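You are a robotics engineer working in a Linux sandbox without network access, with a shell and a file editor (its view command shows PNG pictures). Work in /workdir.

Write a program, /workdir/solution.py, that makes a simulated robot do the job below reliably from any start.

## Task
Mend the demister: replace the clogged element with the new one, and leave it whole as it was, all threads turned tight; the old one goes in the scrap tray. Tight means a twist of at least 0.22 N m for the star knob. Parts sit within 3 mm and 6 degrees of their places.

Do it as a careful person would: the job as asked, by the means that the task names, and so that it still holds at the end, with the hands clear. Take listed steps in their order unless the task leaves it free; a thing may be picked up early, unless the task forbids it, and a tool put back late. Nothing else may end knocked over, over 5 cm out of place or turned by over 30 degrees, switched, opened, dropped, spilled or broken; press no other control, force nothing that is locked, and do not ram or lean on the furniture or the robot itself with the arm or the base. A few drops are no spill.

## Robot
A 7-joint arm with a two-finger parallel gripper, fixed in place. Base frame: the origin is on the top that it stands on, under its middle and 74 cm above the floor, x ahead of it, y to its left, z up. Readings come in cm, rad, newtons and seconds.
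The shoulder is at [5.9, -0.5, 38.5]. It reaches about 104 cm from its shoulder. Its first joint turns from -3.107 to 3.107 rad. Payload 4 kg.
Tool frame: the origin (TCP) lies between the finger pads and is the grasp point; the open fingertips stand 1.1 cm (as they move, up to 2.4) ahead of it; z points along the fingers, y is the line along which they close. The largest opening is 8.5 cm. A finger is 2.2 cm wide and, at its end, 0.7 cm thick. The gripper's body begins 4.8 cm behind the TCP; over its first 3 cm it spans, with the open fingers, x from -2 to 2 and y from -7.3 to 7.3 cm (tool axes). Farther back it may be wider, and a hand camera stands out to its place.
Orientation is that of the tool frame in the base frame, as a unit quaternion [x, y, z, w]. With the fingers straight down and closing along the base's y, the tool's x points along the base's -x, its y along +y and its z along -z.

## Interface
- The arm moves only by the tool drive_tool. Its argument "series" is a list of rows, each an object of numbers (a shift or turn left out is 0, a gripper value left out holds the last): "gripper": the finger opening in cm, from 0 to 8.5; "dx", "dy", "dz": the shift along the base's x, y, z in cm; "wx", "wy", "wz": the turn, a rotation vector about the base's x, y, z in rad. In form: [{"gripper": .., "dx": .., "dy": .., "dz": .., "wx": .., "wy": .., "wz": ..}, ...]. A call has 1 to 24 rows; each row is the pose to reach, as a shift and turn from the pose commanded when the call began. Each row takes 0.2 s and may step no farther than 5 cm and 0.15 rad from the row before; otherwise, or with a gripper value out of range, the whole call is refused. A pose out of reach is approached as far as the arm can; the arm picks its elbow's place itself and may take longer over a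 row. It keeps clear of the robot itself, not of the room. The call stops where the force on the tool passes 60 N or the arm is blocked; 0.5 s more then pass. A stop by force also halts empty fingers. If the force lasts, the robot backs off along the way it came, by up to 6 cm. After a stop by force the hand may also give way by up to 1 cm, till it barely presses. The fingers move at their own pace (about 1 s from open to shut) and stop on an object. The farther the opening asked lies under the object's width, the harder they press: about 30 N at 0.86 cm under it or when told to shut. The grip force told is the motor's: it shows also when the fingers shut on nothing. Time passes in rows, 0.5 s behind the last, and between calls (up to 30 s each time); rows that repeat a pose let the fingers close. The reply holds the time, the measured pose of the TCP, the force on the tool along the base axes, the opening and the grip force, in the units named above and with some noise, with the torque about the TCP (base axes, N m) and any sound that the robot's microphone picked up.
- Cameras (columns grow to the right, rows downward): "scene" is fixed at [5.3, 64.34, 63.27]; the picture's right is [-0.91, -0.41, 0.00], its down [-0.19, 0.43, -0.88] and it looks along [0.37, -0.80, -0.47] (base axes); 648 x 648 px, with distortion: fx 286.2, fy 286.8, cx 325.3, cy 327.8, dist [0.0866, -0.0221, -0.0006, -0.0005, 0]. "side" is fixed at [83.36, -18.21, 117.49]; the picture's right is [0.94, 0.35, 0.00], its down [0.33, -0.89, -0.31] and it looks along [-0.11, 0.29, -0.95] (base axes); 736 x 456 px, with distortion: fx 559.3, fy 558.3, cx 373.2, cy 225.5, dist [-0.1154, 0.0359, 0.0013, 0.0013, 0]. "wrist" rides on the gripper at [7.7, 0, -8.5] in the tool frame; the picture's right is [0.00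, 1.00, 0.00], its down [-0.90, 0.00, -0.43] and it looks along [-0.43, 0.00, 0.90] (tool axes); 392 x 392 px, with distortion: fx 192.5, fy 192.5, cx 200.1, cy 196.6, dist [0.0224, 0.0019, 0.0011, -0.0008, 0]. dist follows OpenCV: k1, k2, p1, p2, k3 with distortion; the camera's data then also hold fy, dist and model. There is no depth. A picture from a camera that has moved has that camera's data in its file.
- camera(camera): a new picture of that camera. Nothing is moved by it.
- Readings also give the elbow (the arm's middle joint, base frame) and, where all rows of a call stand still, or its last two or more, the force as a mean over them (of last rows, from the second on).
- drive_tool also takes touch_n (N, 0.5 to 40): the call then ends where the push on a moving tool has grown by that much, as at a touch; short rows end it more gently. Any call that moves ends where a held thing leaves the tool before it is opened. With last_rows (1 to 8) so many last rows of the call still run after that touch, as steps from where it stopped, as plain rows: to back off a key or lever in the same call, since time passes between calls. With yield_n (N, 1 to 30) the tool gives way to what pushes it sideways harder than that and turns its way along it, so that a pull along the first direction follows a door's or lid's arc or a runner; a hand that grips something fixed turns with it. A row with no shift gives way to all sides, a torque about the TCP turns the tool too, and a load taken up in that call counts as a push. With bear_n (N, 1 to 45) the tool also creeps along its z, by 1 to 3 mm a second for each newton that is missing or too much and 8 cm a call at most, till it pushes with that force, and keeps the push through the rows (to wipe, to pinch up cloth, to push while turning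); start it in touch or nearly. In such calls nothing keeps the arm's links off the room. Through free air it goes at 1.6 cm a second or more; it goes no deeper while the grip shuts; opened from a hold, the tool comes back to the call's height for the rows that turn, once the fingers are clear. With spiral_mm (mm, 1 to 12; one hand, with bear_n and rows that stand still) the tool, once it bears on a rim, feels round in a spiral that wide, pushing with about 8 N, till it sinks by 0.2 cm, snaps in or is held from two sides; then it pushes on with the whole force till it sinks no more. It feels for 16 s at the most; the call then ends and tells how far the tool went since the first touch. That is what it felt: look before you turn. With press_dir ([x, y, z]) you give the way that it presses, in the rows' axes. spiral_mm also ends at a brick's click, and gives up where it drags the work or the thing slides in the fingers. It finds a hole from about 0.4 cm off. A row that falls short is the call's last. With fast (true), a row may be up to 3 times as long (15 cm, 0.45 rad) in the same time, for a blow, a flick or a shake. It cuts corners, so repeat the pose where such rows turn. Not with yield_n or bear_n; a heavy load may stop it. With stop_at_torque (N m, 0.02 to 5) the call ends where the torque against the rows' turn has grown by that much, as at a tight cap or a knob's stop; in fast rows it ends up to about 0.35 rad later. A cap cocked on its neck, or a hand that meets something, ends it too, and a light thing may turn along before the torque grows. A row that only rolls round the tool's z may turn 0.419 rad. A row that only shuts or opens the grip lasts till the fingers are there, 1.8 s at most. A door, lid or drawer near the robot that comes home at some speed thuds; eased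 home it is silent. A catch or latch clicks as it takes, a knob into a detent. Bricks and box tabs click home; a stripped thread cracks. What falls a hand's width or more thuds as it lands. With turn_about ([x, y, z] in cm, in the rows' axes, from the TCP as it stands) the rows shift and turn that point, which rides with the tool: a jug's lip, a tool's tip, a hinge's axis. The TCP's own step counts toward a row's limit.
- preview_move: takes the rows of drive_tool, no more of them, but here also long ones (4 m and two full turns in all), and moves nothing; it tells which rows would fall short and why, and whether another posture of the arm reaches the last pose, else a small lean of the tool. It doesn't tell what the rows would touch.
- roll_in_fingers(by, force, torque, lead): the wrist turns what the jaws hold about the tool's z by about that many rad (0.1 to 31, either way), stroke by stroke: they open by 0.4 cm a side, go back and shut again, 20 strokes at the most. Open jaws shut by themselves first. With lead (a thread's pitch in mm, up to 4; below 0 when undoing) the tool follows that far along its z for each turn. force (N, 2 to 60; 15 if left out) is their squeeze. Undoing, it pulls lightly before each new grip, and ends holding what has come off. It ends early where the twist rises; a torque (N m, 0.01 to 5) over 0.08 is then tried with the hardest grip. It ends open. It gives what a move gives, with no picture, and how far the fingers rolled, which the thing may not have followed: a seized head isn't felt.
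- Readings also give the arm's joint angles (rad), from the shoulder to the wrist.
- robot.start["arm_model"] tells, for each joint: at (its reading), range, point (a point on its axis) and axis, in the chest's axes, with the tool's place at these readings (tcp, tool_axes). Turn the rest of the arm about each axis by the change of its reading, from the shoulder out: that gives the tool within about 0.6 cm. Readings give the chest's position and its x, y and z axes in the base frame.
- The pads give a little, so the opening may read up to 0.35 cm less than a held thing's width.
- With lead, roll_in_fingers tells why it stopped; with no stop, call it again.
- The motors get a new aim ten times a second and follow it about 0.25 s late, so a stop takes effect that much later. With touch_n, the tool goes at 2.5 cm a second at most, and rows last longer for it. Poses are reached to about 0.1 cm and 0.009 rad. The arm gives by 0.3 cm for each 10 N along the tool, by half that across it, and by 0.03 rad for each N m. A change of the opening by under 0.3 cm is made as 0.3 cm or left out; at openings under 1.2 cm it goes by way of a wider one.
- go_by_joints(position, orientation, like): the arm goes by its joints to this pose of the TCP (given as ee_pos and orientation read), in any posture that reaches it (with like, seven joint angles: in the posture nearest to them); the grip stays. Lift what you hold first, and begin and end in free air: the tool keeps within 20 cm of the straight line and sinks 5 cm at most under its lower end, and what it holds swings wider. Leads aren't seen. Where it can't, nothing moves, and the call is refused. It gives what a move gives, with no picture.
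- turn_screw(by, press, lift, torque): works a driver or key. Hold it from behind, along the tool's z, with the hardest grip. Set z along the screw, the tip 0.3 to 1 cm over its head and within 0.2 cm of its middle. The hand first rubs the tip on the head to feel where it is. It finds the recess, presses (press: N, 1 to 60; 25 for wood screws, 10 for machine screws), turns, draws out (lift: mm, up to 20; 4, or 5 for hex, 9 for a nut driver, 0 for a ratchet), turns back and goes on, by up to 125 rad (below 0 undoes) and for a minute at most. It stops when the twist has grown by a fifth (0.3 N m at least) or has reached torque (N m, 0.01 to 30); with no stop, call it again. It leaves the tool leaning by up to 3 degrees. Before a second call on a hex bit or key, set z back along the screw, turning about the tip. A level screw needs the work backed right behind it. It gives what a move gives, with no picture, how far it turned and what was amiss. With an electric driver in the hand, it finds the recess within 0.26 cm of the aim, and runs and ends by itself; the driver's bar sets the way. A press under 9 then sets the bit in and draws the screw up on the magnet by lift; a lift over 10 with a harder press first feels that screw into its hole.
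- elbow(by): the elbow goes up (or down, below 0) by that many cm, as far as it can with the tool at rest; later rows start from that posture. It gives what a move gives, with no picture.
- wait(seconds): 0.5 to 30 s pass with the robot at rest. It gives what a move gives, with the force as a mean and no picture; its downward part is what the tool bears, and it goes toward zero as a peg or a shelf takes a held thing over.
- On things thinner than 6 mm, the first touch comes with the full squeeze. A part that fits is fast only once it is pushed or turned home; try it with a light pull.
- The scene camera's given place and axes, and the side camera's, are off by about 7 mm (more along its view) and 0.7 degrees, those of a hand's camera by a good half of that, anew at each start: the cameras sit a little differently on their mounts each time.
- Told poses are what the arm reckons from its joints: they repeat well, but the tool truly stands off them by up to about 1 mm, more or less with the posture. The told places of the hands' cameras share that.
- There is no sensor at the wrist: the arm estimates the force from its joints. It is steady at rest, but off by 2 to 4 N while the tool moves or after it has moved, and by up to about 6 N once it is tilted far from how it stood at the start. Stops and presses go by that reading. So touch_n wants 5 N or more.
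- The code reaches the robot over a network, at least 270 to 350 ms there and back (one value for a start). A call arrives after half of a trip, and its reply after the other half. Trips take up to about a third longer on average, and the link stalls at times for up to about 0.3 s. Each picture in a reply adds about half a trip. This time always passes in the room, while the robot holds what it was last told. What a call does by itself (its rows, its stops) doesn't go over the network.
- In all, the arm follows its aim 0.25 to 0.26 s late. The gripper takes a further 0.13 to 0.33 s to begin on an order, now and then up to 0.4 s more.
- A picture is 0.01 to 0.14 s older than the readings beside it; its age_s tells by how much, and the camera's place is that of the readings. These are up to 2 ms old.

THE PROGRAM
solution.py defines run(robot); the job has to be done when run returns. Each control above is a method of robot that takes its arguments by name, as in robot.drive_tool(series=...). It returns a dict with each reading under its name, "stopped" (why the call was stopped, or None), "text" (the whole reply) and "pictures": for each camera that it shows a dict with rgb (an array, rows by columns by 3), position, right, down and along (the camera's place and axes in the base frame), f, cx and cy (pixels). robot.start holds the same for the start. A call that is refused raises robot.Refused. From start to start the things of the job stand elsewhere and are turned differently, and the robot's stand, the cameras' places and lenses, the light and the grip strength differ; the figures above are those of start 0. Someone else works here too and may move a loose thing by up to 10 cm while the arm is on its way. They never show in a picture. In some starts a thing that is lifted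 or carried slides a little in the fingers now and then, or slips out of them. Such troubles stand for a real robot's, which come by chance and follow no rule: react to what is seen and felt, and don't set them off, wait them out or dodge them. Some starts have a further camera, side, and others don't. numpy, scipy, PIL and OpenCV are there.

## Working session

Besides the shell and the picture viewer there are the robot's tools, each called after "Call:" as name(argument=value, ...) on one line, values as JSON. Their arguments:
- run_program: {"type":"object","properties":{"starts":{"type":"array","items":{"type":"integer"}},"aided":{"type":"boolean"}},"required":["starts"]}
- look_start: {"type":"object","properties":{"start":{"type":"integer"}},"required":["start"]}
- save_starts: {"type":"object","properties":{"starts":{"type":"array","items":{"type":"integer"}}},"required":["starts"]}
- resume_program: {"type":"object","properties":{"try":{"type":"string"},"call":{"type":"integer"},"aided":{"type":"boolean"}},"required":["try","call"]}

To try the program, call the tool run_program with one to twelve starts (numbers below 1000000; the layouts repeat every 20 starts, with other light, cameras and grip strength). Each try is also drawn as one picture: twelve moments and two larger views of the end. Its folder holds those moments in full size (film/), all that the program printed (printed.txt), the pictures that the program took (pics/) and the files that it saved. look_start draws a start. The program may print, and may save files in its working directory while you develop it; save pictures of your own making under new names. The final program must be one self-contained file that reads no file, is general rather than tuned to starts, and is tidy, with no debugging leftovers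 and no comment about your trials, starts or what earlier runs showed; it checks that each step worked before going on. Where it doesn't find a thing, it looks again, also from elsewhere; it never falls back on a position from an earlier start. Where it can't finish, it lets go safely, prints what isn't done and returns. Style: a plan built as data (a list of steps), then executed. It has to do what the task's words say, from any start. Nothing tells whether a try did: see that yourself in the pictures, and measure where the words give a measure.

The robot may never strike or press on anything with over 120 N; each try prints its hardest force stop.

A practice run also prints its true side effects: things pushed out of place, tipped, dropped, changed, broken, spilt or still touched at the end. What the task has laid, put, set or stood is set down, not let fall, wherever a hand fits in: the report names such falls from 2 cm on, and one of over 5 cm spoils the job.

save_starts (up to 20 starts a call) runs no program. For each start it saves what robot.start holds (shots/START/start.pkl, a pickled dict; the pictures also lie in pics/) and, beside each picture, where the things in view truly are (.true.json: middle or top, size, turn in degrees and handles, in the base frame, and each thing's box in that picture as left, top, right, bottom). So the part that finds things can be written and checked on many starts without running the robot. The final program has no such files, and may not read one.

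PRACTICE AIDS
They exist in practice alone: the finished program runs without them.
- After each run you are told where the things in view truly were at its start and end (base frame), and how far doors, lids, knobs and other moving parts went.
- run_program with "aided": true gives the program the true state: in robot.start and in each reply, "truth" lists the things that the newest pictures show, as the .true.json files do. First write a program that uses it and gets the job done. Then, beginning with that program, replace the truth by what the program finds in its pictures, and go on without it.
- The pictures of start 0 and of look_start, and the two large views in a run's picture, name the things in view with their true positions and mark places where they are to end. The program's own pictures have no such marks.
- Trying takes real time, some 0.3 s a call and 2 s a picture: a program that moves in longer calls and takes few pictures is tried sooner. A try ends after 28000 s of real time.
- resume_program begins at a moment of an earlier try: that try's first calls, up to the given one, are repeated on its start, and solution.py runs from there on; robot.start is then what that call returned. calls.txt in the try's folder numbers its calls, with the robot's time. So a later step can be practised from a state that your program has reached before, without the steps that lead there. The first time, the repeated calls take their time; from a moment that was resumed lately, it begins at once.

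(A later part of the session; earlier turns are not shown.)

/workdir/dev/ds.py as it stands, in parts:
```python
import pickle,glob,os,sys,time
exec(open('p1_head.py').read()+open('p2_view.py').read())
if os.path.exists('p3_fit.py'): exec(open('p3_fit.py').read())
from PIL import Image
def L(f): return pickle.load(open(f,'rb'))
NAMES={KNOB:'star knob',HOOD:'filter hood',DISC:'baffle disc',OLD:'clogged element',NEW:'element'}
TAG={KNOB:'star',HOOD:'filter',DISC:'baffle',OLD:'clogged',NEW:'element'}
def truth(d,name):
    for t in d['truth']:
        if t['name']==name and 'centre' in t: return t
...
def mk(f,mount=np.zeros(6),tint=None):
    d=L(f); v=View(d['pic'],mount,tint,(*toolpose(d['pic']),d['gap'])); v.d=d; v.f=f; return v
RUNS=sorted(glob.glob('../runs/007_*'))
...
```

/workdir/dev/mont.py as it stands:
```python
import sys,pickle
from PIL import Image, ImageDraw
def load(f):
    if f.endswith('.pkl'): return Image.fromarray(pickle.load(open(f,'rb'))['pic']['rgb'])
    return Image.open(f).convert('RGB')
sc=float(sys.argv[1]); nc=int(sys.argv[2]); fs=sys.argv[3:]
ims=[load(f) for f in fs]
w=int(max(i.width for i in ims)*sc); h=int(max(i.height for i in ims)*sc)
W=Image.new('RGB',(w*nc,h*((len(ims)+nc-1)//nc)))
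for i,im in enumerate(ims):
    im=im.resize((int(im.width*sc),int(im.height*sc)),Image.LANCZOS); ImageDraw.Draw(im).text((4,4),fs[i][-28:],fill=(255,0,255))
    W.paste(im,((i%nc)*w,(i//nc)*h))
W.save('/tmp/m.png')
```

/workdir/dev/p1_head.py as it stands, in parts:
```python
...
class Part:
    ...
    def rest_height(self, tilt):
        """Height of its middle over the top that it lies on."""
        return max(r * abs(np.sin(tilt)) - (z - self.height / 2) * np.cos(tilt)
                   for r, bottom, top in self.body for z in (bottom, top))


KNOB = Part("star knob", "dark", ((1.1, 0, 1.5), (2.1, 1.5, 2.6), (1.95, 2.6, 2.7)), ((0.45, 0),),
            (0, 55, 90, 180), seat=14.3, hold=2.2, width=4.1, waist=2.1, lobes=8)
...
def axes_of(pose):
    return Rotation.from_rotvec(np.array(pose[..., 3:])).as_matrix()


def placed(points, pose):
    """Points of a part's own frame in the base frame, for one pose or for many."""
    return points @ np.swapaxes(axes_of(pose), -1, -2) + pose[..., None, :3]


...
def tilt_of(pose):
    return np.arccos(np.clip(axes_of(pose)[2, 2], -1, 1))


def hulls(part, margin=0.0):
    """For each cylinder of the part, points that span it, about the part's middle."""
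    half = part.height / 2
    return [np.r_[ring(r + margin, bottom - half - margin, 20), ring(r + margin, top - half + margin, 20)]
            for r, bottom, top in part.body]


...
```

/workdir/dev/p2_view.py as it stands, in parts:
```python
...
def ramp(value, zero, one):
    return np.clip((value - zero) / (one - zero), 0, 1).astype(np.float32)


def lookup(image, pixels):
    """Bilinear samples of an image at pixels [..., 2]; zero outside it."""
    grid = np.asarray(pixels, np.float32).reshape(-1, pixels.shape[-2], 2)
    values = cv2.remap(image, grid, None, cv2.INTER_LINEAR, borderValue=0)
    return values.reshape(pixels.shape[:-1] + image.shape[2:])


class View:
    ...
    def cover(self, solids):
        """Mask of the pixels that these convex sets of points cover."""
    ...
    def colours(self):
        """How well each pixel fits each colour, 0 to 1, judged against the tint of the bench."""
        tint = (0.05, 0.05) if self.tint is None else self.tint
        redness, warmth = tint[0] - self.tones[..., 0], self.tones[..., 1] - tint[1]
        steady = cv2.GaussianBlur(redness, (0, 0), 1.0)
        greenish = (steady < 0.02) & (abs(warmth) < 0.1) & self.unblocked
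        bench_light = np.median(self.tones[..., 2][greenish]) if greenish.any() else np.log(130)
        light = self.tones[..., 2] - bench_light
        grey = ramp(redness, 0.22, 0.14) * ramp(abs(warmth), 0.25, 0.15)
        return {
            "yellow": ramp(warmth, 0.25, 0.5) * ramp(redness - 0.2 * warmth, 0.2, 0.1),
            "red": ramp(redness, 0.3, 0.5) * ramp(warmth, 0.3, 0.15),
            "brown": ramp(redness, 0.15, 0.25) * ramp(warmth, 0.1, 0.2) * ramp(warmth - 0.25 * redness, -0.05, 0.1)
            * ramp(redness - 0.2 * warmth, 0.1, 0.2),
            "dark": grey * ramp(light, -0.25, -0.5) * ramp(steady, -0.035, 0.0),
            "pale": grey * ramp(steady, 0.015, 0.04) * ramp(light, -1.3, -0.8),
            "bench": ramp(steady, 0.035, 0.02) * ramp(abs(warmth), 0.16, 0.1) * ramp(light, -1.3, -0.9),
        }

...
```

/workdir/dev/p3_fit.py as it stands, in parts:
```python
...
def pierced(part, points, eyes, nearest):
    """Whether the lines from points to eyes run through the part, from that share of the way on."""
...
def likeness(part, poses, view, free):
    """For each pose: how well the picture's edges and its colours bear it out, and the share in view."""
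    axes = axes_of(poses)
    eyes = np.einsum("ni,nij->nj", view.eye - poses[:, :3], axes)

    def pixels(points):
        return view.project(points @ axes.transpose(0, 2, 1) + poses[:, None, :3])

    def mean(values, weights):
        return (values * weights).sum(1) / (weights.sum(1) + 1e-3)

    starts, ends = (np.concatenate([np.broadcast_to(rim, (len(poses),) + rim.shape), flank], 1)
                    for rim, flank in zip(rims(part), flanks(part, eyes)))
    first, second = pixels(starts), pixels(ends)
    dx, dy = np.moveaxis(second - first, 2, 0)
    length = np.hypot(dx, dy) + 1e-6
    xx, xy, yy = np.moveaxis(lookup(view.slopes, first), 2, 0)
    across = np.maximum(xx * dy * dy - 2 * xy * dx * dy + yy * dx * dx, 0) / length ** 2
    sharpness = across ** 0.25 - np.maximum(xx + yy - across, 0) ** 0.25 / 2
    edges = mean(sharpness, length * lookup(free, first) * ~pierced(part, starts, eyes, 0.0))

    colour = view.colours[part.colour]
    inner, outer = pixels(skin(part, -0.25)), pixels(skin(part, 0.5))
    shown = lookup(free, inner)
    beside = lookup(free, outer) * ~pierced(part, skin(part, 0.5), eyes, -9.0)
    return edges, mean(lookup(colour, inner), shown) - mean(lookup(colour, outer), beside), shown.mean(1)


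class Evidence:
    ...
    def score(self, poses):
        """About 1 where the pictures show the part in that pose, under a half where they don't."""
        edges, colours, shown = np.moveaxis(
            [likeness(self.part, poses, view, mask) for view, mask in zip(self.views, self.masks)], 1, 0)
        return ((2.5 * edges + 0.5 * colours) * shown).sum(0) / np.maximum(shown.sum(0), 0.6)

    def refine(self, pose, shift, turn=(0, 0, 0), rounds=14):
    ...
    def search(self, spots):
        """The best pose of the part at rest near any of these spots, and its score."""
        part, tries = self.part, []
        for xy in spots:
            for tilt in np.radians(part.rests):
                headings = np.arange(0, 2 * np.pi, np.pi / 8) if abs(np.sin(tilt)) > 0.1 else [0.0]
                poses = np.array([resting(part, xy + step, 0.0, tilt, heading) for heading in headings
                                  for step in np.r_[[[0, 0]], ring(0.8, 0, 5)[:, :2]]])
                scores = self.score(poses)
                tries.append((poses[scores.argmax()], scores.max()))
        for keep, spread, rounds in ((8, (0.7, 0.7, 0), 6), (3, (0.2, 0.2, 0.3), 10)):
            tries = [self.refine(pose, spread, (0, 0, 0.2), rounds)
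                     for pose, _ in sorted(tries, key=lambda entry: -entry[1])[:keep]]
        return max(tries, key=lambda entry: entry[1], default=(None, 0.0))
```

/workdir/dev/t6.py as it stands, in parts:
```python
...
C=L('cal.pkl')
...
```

View /tmp/m.png

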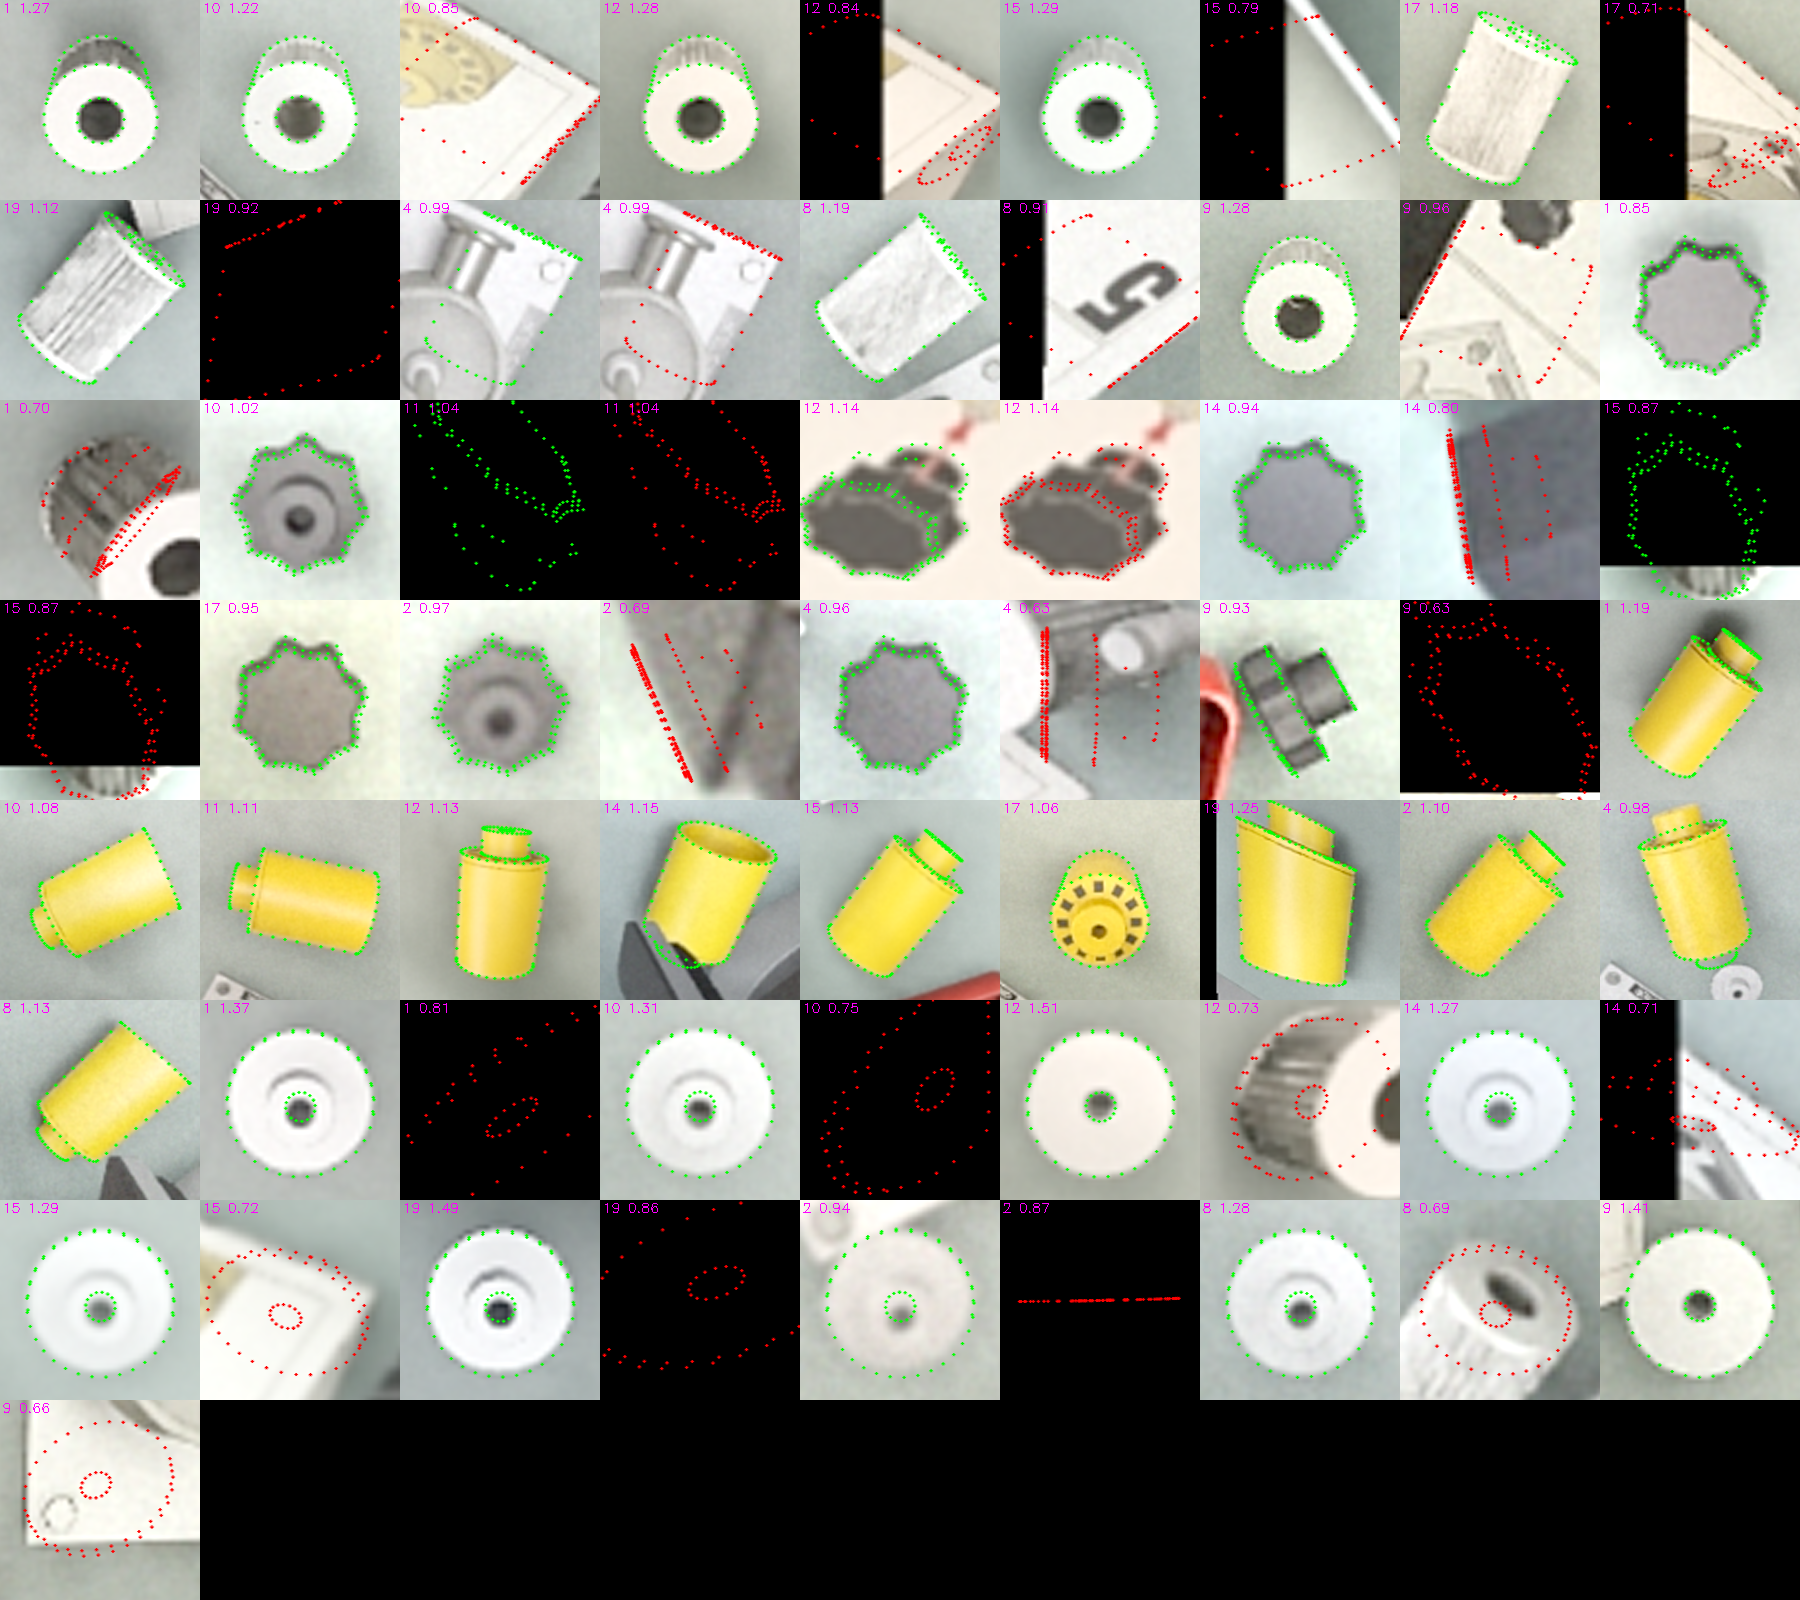

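```bash
cd /workdir/dev; cat > t8.py <<'E'
from t6 import *
np.set_printoptions(precision=2,suppress=True,linewidth=200)
for part in (KNOB,DISC,OLD,NEW):
  for run in RUNS:
    k,tint,mount,ax=C[run]; out=[]
    for tag in (['new_view'] if part is NEW else [TAG[part]+'_view',TAG[part]+'_down']):
      f=sorted(glob.glob(run+f'/d*_{tag}.pkl'))[0]
      v=mk(f,mount,tint); t=truth(v.d,NAMES[part])
      if t is None: continue
      pose=np.r_[t['centre'],0,0,0]
      m=v.cover([placed(h,pose) for h in hulls(part,-.14)]); m=ndimage.binary_erosion(m,iterations=2)
      T=v.tones; b=np.median(T[...,2][v.colours['bench']>.8])
      X=np.c_[tint[0]-T[m][:,0],T[m][:,1]-tint[1],T[m][:,2]-b]
      out.append(' '.join(str(x) for x in np.percentile(X,[15,50,85],axis=0).T))
    print(part.name[:5],run[17:].ljust(2),' | '.join(out))
E
python3 t8.py
```

```text
star  1  [0.06 0.07 0.08] [-0.04 -0.04 -0.03] [-0.64 -0.56 -0.54] | [0.07 0.08 0.09] [-0.04 -0.03  0.  ] [-1.58 -0.94 -0.75]
star  10 [0.06 0.07 0.08] [-0.03 -0.02 -0.01] [-0.43 -0.35 -0.33] | [0.06 0.08 0.1 ] [-0.03 -0.02  0.  ] [-1.34 -1.14 -0.93]
star  11 [0.05 0.06 0.07] [-0.03 -0.02 -0.01] [-0.52 -0.42 -0.39] | [0.05 0.08 0.11] [-0.04 -0.02  0.01] [-1.61 -1.42 -1.18]
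star  12 [0.05 0.07 0.07] [-0.03 -0.02 -0.01] [-0.93 -0.79 -0.63] | [0.05 0.07 0.09] [-0.02 -0.01  0.  ] [-1.51 -1.32 -1.13]
star  14 [0.05 0.06 0.07] [-0.04 -0.03 -0.03] [-0.42 -0.35 -0.34] | [0.03 0.06 0.08] [-0.05 -0.04 -0.03] [-1.52 -1.27 -1.04]
star  15 [0.05 0.06 0.07] [-0.03 -0.02 -0.02] [-0.45 -0.36 -0.34] | [0.04 0.07 0.07] [-0.03 -0.02 -0.01] [-1.29 -1.09 -0.93]
star  17 [0.06 0.08 0.08] [-0.01 -0.01  0.01] [-0.49 -0.39 -0.36] | [0.06 0.09 0.11] [-0.    0.02  0.05] [-1.62 -1.37 -1.12]
star  19 [0.05 0.07 0.07] [-0.05 -0.04 -0.04] [-0.7  -0.62 -0.6 ] | [0.05 0.07 0.08] [-0.04 -0.03 -0.  ] [-1.78 -1.07 -0.82]
star  2  [0.05 0.06 0.07] [-0.03 -0.02 -0.01] [-0.44 -0.38 -0.36] | [0.04 0.07 0.11] [-0.04 -0.01  0.02] [-1.43 -1.24 -1.01]
star  4  [0.05 0.07 0.08] [-0.04 -0.03 -0.02] [-0.46 -0.37 -0.35] | [0.04 0.07 0.1 ] [-0.06 -0.03 -0.  ] [-1.53 -1.28 -1.  ]
star  8  [0.04 0.06 0.07] [-0.03 -0.02 -0.01] [-0.4  -0.33 -0.29] | [0.02 0.06 0.09] [-0.04 -0.02  0.02] [-1.61 -1.31 -1.01]
star  9  [0.05 0.06 0.07] [-0.03 -0.02 -0.01] [-0.59 -0.46 -0.42] | [0.04 0.07 0.09] [-0.04 -0.02  0.01] [-1.62 -1.34 -1.05]
baffl 1  [0.05 0.06 0.06] [-0.03 -0.03 -0.02] [0.18 0.28 0.34] | [0.06 0.06 0.07] [-0.03 -0.02 -0.  ] [-0.42  0.08  0.2 ]
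baffl 10 [0.03 0.04 0.04] [-0.04 -0.03 -0.03] [0.34 0.45 0.48] | [0.05 0.06 0.09] [-0.02 -0.    0.04] [-0.22  0.13  0.3 ]
baffl 11 [0.05 0.06 0.06] [-0.04 -0.04 -0.03] [0.45 0.58 0.61] | [0.06 0.07 0.08] [-0.02 -0.01 -0.  ] [-0.16  0.1   0.22]
baffl 12 [0.06 0.06 0.06] [-0.05 -0.04 -0.04] [0.48 0.58 0.6 ] | [0.05 0.06 0.07] [-0.03 -0.01  0.01] [-0.12  0.1   0.31]
baffl 14 [0.05 0.05 0.05] [-0.02 -0.02 -0.01] [0.28 0.4  0.41] | [0.05 0.06 0.07] [-0.02 -0.02 -0.  ] [-0.35  0.    0.13]
baffl 15 [0.06 0.06 0.06] [-0.04 -0.04 -0.04] [0.38 0.47 0.49] | [0.06 0.06 0.07] [-0.03 -0.02 -0.01] [-0.11  0.15  0.27]
baffl 17 [0.04 0.04 0.05] [-0.08 -0.08 -0.06] [0.3  0.43 0.44] | [0.06 0.06 0.08] [-0.03 -0.01  0.02] [-0.39 -0.04  0.1 ]
baffl 19 [0.06 0.07 0.07] [-0.03 -0.02 -0.02] [0.16 0.32 0.4 ] | [0.06 0.07 0.07] [-0.02 -0.02 -0.01] [-0.39  0.28  0.43]
baffl 2  [0.02 0.05 0.06] [-0.    0.04  0.06] [-1.36 -1.29 -0.9 ]
baffl 4  [0.05 0.06 0.06] [-0.03 -0.02 -0.02] [0.05 0.19 0.22]
baffl 8  [0.05 0.05 0.05] [-0.04 -0.03 -0.03] [0.31 0.39 0.41] | [0.05 0.06 0.08] [-0.02 -0.01  0.02] [-0.35 -0.04  0.13]
baffl 9  [0.04 0.04 0.05] [-0.04 -0.03 -0.02] [0.43 0.58 0.61] | [0.04 0.05 0.06] [-0.02 -0.01  0.01] [-0.09  0.09  0.31]
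clogg 1  [0.31 0.34 0.84] [0.3  0.35 0.42] [-1.37 -0.34 -0.27] | [0.22 0.34 0.95] [0.12 0.21 0.76] [-2.05 -0.85 -0.26]
clogg 10 [0.16 0.18 1.1 ] [0.08 0.1  0.39] [-1.81  0.03  0.08] | [0.32 0.37 0.87] [0.31 0.43 0.71] [-1.64 -0.9  -0.52]
clogg 11 [0.17 0.2  1.14] [0.08 0.11 0.3 ] [-1.81  0.01  0.12] | [0.36 0.39 0.81] [0.35 0.47 0.79] [-1.62 -0.89 -0.56]
clogg 12 [0.18 0.2  1.04] [0.09 0.12 0.39] [-1.85 -0.08  0.07] | [0.31 0.36 0.92] [0.29 0.39 0.77] [-1.8  -0.9  -0.56]
clogg 14 [0.15 0.17 1.1 ] [0.06 0.08 0.3 ] [-2.09  0.04  0.11] | [0.35 0.41 0.87] [0.31 0.48 0.74] [-2.05 -1.23 -0.81]
clogg 15 [0.17 0.2  0.84] [0.08 0.11 0.38] [-1.68  0.08  0.19] | [0.3  0.38 0.81] [0.26 0.43 0.72] [-1.7  -0.78 -0.48]
clogg 17 [0.17 0.19 1.09] [0.09 0.11 0.28] [-2.13 -0.01  0.06] | [0.36 0.44 1.  ] [0.34 0.51 0.68] [-2.09 -1.26 -0.79]
clogg 19 [0.05 0.06 0.08] [-0.01  0.01  0.03] [-1.62 -1.48 -1.42]
clogg 2  [0.05 0.06 0.18] [-0.04 -0.03 -0.01] [-0.21  0.52  0.58] | [0.06 0.07 0.83] [-0.02 -0.    0.8 ] [-1.53 -0.08  0.16]
clogg 4  [0.16 0.18 1.11] [0.07 0.08 0.31] [-1.91  0.04  0.11] | [0.25 0.35 0.98] [0.18 0.3  0.46] [-1.67 -0.57 -0.22]
clogg 8  [0.15 0.18 1.14] [0.07 0.09 0.39] [-1.89  0.02  0.1 ] | [0.33 0.4  0.91] [0.3  0.45 0.64] [-2.   -1.05 -0.76]
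clogg 9  [0.15 0.19 1.05] [0.07 0.1  0.27] [-1.91 -0.    0.14] | [0.3  0.41 0.97] [0.27 0.43 0.61] [-2.14 -1.19 -0.71]
new e 1  [0.05 0.06 0.07] [-0.02 -0.02  0.04] [-0.68  0.37  0.39]
new e 10 [0.04 0.05 0.07] [-0.02 -0.01  0.05] [-0.5   0.25  0.29]
new e 11 [0.06 0.07 0.07] [-0.02 -0.02  0.05] [-0.52  0.34  0.38]
new e 12 [0.06 0.07 0.07] [-0.02 -0.01  0.02] [-0.43  0.24  0.28]
new e 14 [0.06 0.06 0.07] [-0.    0.    0.03] [-0.47  0.25  0.32]
new e 15 [0.06 0.07 0.07] [-0.02 -0.01  0.01] [-0.17  0.45  0.47]
new e 17 [0.05 0.06 0.09] [-0.05 -0.04  0.02] [-0.37  0.3   0.34]
new e 19 [0.05 0.07 0.08] [-0.01 -0.01  0.02] [-0.69  0.48  0.5 ]
new e 2  [0.06 0.06 0.07] [-0.02 -0.02  0.02] [-0.29  0.31  0.34]
new e 4  [0.06 0.06 0.07] [-0.01 -0.    0.02] [-0.52  0.31  0.35]
new e 8  [0.05 0.06 0.06] [-0.02 -0.01  0.02] [-0.38  0.29  0.32]
new e 9  [0.05 0.05 0.06] [-0.02 -0.02  0.07] [-0.44  0.28  0.32]
```

```bash
cd /workdir/dev; python3 - <<'E'
s=open('p2_view.py').read()
a=s.index('        grey = ramp(redness'); b=s.index('            "bench":')
s=s[:a]+'''        grey = ramp(redness, 0.2, 0.13) * ramp(abs(warmth), 0.25, 0.15)
        not_green = ramp(steady, 0.015, 0.04)
        return {
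            "yellow": ramp(warmth, 0.25, 0.5) * ramp(redness - 0.2 * warmth, 0.2, 0.1),
            "red": ramp(redness, 0.25, 0.4) * ramp(warmth, 0.3, 0.15),
            "brown": ramp(redness - 0.2 * warmth, 0.09, 0.13) * ramp(warmth - 0.25 * redness, -0.03, 0.02),
            "dark": grey * np.maximum(not_green * ramp(light, -0.05, -0.25), ramp(light, -0.9, -1.3)),
            "pale": grey * not_green * ramp(light, -1.2, -0.6),
'''+s[b:]
open('p2_view.py','w').write(s)
s=open('p1_head.py').read()
s=s.replace('''((1.1, 0, 1.5), (2.1, 1.5, 2.6), (1.95, 2.6, 2.7))''','''((1.05, 0, 1.5), (2.1, 1.5, 2.65))''')
s=s.replace('''        return max(r * abs(np.sin(tilt)) - (z - self.height / 2) * np.cos(tilt)
                   for r, bottom, top in self.body for z in (bottom, top))''','''        return np.max([r * abs(np.sin(tilt)) - (z - self.height / 2) * np.cos(tilt)
                       for r, bottom, top in self.body for z in (bottom, top)], 0)''')
s=s.replace("axes_of(pose)[2, 2]","axes_of(pose)[..., 2, 2]")
open('p1_head.py','w').write(s)
s=open('p3_fit.py').read()
s=s.replace('''    edges = mean(sharpness, length * lookup(free, first) * ~pierced(part, starts, eyes, 0.0))
''','''    visible = length * ~pierced(part, starts, eyes, 0.0)
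    usual = (8 * part.radius + 2 * part.height) * view.focal[0] / np.maximum((poses[:, :3] - view.eye) @ view.axes[:, 2], 1)
    edges = mean(sharpness - 0.08, visible * lookup(free, first)) * np.minimum(visible.sum(1) / usual, 2.0) ** 0.7
''')
s=s.replace('''        return ((2.5 * edges + 0.5 * colours) * shown).sum(0) / np.maximum(shown.sum(0), 0.6)
''','''        sunk = np.maximum(self.part.rest_height(tilt_of(poses)) - poses[:, 2] - 0.1, 0)
        return ((2.5 * edges + 0.5 * colours) * shown).sum(0) / np.maximum(shown.sum(0), 0.6 * len(shown)) - sunk
''')
s=s.replace('''        for keep, spread, rounds in ((8, (0.7, 0.7, 0), 6), (3, (0.2, 0.2, 0.3), 10)):''','''        for keep, spread, rounds in ((8, (0.8, 0.8, 0), 7), (3, (0.2, 0.2, 0.15), 10)):''')
open('p3_fit.py','w').write(s)
E
export OMP_NUM_THREADS=1; python3 t7.py fallen 'NEW,KNOB,HOOD,DISC' 2>/dev/null
```

```text
new el 1 err [-0.03 -0.13  0.07] z 3.0 tilt 0/0 sc 1.08 false 0.36 t 0.5
new el 10 err [ 0.06 -0.01  0.03] z 3.0 tilt 0/0 sc 1.03 false 0.58 t 0.5
new el 12 err [ 0.03 -0.01  0.1 ] z 3.0 tilt 0/0 sc 1.08 false 0.45 t 0.5
new el 15 err [0.04 0.01 0.12] z 3.0 tilt 0/0 sc 1.10 false 0.46 t 0.5
new el 17 err [-0.02 -0.02  0.06] z 2.3 tilt 90/90 sc 0.99 false 0.42 t 0.5
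new el 19 err [0.03 0.07 0.03] z 2.3 tilt 90/90 sc 0.93 false 0.63 t 0.5
new el 4 err [-1.8  -7.8  -0.74] z 3.0 tilt 90/0 sc 0.79 false 0.79 t 0.5
new el 8 err [-0.02 -0.02 -0.02] z 2.3 tilt 90/90 sc 0.99 false 0.49 t 0.5
new el 9 err [ 0.03 -0.09  0.03] z 3.0 tilt 0/0 sc 1.09 false 0.53 t 0.5
star k 1 err [-0.02 -0.04 -0.13] z 1.4 tilt 0/0 sc 0.86 false 0.56 t 0.7
star k 10 err [-0.04 -0.1   0.05] z 1.4 tilt 180/180 sc 0.89 false 0.44 t 0.7
star k 11 err [0.06 0.02 0.15] z 1.6 tilt 54/54 sc 0.82 false 0.49 t 0.7
star k 12 err [ 4.37 35.35 -0.07] z 1.6 tilt 55/56 sc 0.82 false 0.82 t 0.7
star k 14 err [ 0.06  0.07 -0.16] z 1.4 tilt 0/0 sc 0.84 false 0.28 t 0.7
star k 15 err [25.17  0.58  0.16] z 1.4 tilt 54/0 sc 0.68 false 0.69 t 0.7
star k 17 err [-0.07 -0.02 -0.06] z 1.4 tilt 0/0 sc 0.88 false 0.41 t 0.7
star k 2 err [-0.04  0.01 -0.06] z 1.4 tilt 180/180 sc 0.80 false 0.43 t 0.7
star k 4 err [-0.02  0.   -0.11] z 1.4 tilt 0/0 sc 0.87 false 0.45 t 0.7
star k 9 err [ 0.11 -0.11  0.06] z 2.1 tilt 89/90 sc 0.80 false 0.37 t 0.7
hood 1 err [-0.13  0.06 -0.05] z 3.0 tilt 90/90 sc 1.00 false 0.00 t 0.4
hood 10 err [-0.05 -0.05 -0.06] z 3.0 tilt 90/90 sc 0.87 false 0.00 t 0.5
hood 11 err [-0.04 -0.04  0.12] z 3.0 tilt 90/90 sc 0.89 false 0.00 t 0.4
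hood 12 err [ 0.01 -0.05 -0.07] z 3.0 tilt 90/90 sc 0.91 false 0.00 t 0.4
hood 14 err [-0.03 -0.02 -0.01] z 3.0 tilt 89/90 sc 0.93 false 0.00 t 0.4
hood 15 err [ 0.01 -0.03  0.04] z 3.0 tilt 90/90 sc 0.94 false 0.00 t 0.4
hood 17 err [-0.06  0.09 -0.05] z 4.9 tilt 0/0 sc 0.92 false 0.00 t 0.4
hood 19 err [-0.04  0.09  0.05] z 3.0 tilt 90/90 sc 1.16 false 0.00 t 0.5
hood 2 err [-0.05  0.05  0.11] z 2.9 tilt 89/90 sc 0.91 false 0.00 t 0.4
hood 4 err [-1.39  0.88  0.02] z 3.0 tilt 90/90 sc 0.74 false 0.00 t 0.4
hood 8 err [ 0.02 -0.04 -0.03] z 3.0 tilt 90/90 sc 0.93 false 0.00 t 0.4
baffle 1 err [-0.09 -0.15  0.1 ] z 0.8 tilt 0/0 sc 1.29 false 0.54 t 0.6
baffle 10 err [ 0.   -0.03  0.06] z 0.8 tilt 0/0 sc 1.21 false 0.49 t 0.6
baffle 12 err [ 0.09 -0.04 -0.02] z 0.8 tilt 180/180 sc 1.40 false 0.58 t 0.6
baffle 14 err [0.   0.07 0.14] z 0.8 tilt 0/0 sc 1.15 false 0.47 t 0.6
baffle 15 err [ 0.02 -0.02  0.16] z 0.8 tilt 0/0 sc 1.13 false 0.45 t 0.6
baffle 19 err [-0.    0.03  0.06] z 0.8 tilt 0/0 sc 1.46 false 0.65 t 0.7
baffle 2 err [ 0.02 -0.01 -0.19] z 1.2 tilt 0/11 sc 0.79 false 0.63 t 0.6
baffle 8 err [-0.06 -0.04  0.06] z 0.8 tilt 0/0 sc 1.14 false 0.50 t 0.6
baffle 9 err [ 0.06 -0.13 -0.06] z 0.8 tilt 180/180 sc 1.31 false 0.48 t 0.6
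```

View /tmp/m.png

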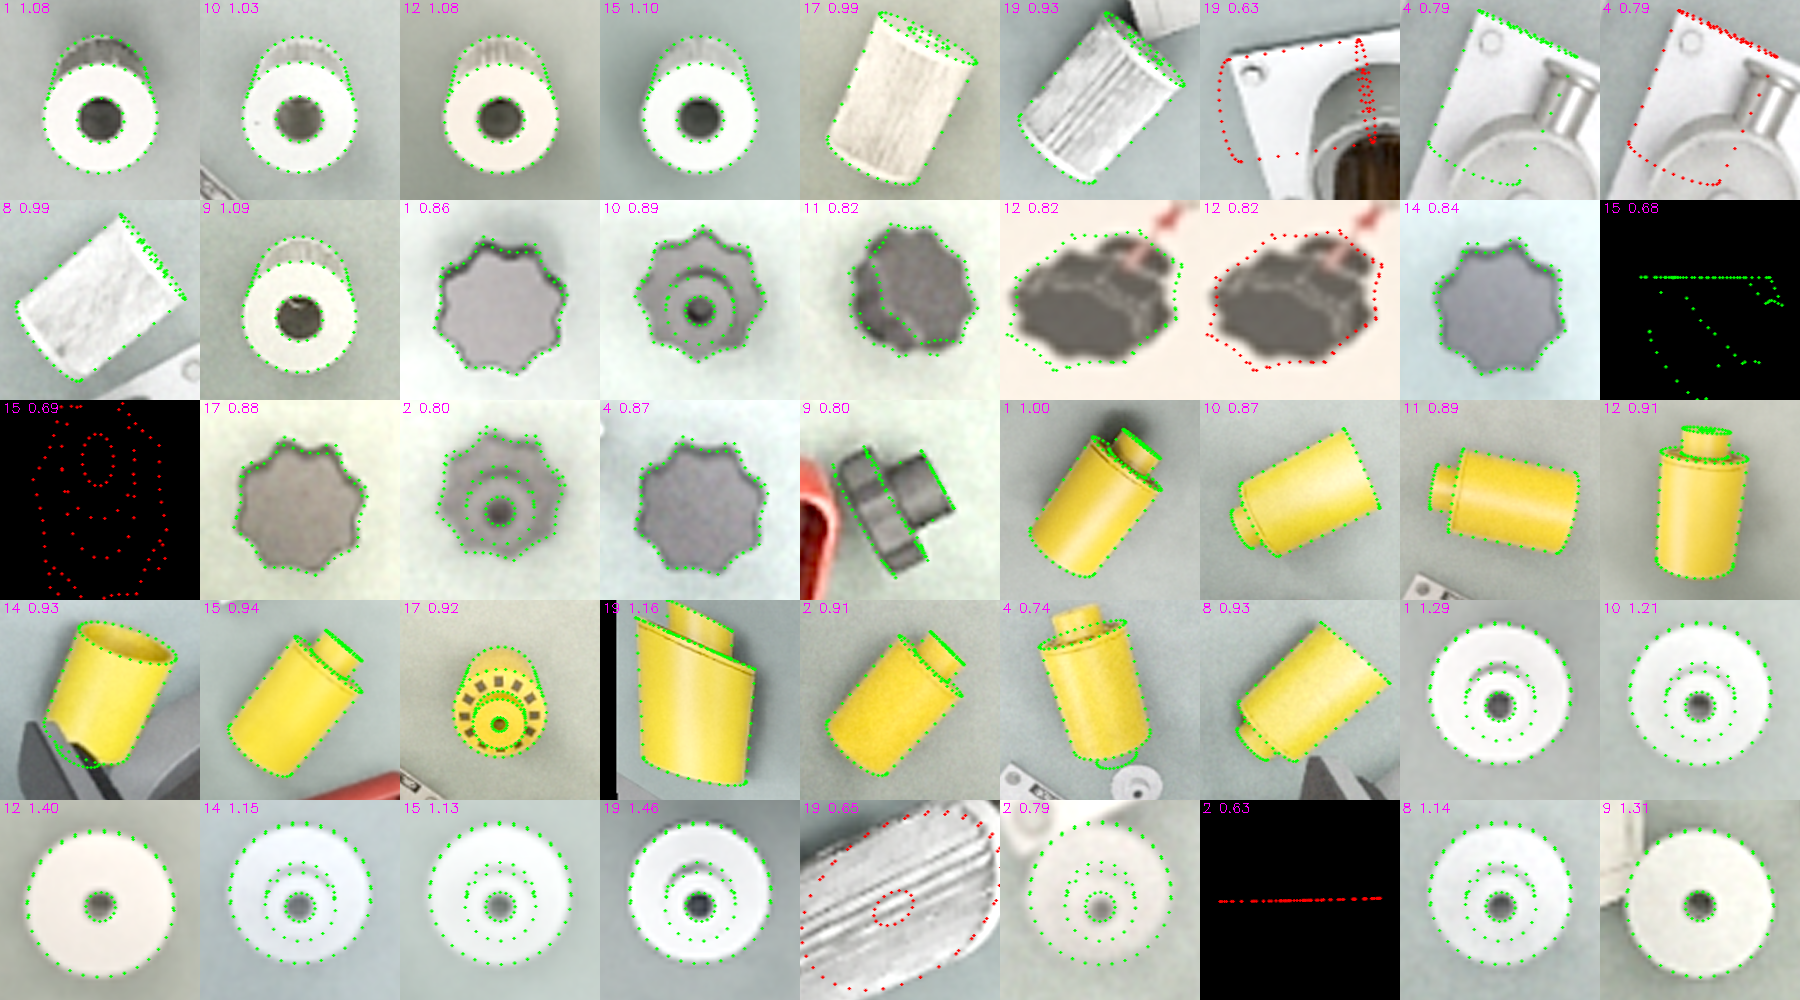

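```bash
cd /workdir/dev; python3 mont.py 1 3 ../runs/007_start4/d*_element_fallen.pkl ../runs/007_start12/d*_star_fallen.pkl ../runs/007_start15/d*_star_fallen.pkl; python3 - <<'E'
from ds import *
for r,t,n in ((4,'element','element'),(12,'star','star knob'),(15,'star','star knob')):
    for f in sorted(glob.glob(f'../runs/007_start{r}/d*_{t}_fallen.pkl')): print(r,truth(L(f),n))
E
```

```text
4 {'name': 'element', 'centre': [65.2, 34.5, 3.0], 'size': [4.6, 4.6, 6.0], 'yaw': 176.0, 'tilt': 0, 'foot_top_z': [0.0, 6.0]}
4 {'name': 'element', 'centre': [65.2, 34.5, 3.0], 'size': [4.6, 4.6, 6.0], 'yaw': 176.0, 'tilt': 0, 'foot_top_z': [0.0, 6.0]}
12 {'name': 'star knob', 'centre': [58.0, 16.9, 1.6], 'size': [4.2, 4.2, 2.7], 'yaw': -50.0, 'tilt': 56, 'foot_top_z': [-1.5, 4.8]}
12 {'name': 'star knob', 'centre': [58.0, 16.9, 1.6], 'size': [4.2, 4.2, 2.7], 'yaw': -50.0, 'tilt': 56, 'foot_top_z': [-1.5, 4.8]}
15 {'name': 'star knob', 'centre': [31.2, 39.2, 1.4], 'size': [4.2, 4.2, 2.7], 'yaw': -150.0, 'tilt': 0, 'foot_top_z': [0.0, 2.7]}
15 {'name': 'star knob', 'centre': [31.2, 39.2, 1.4], 'size': [4.2, 4.2, 2.7], 'yaw': -150.0, 'tilt': 0, 'foot_top_z': [0.0, 2.7]}
```

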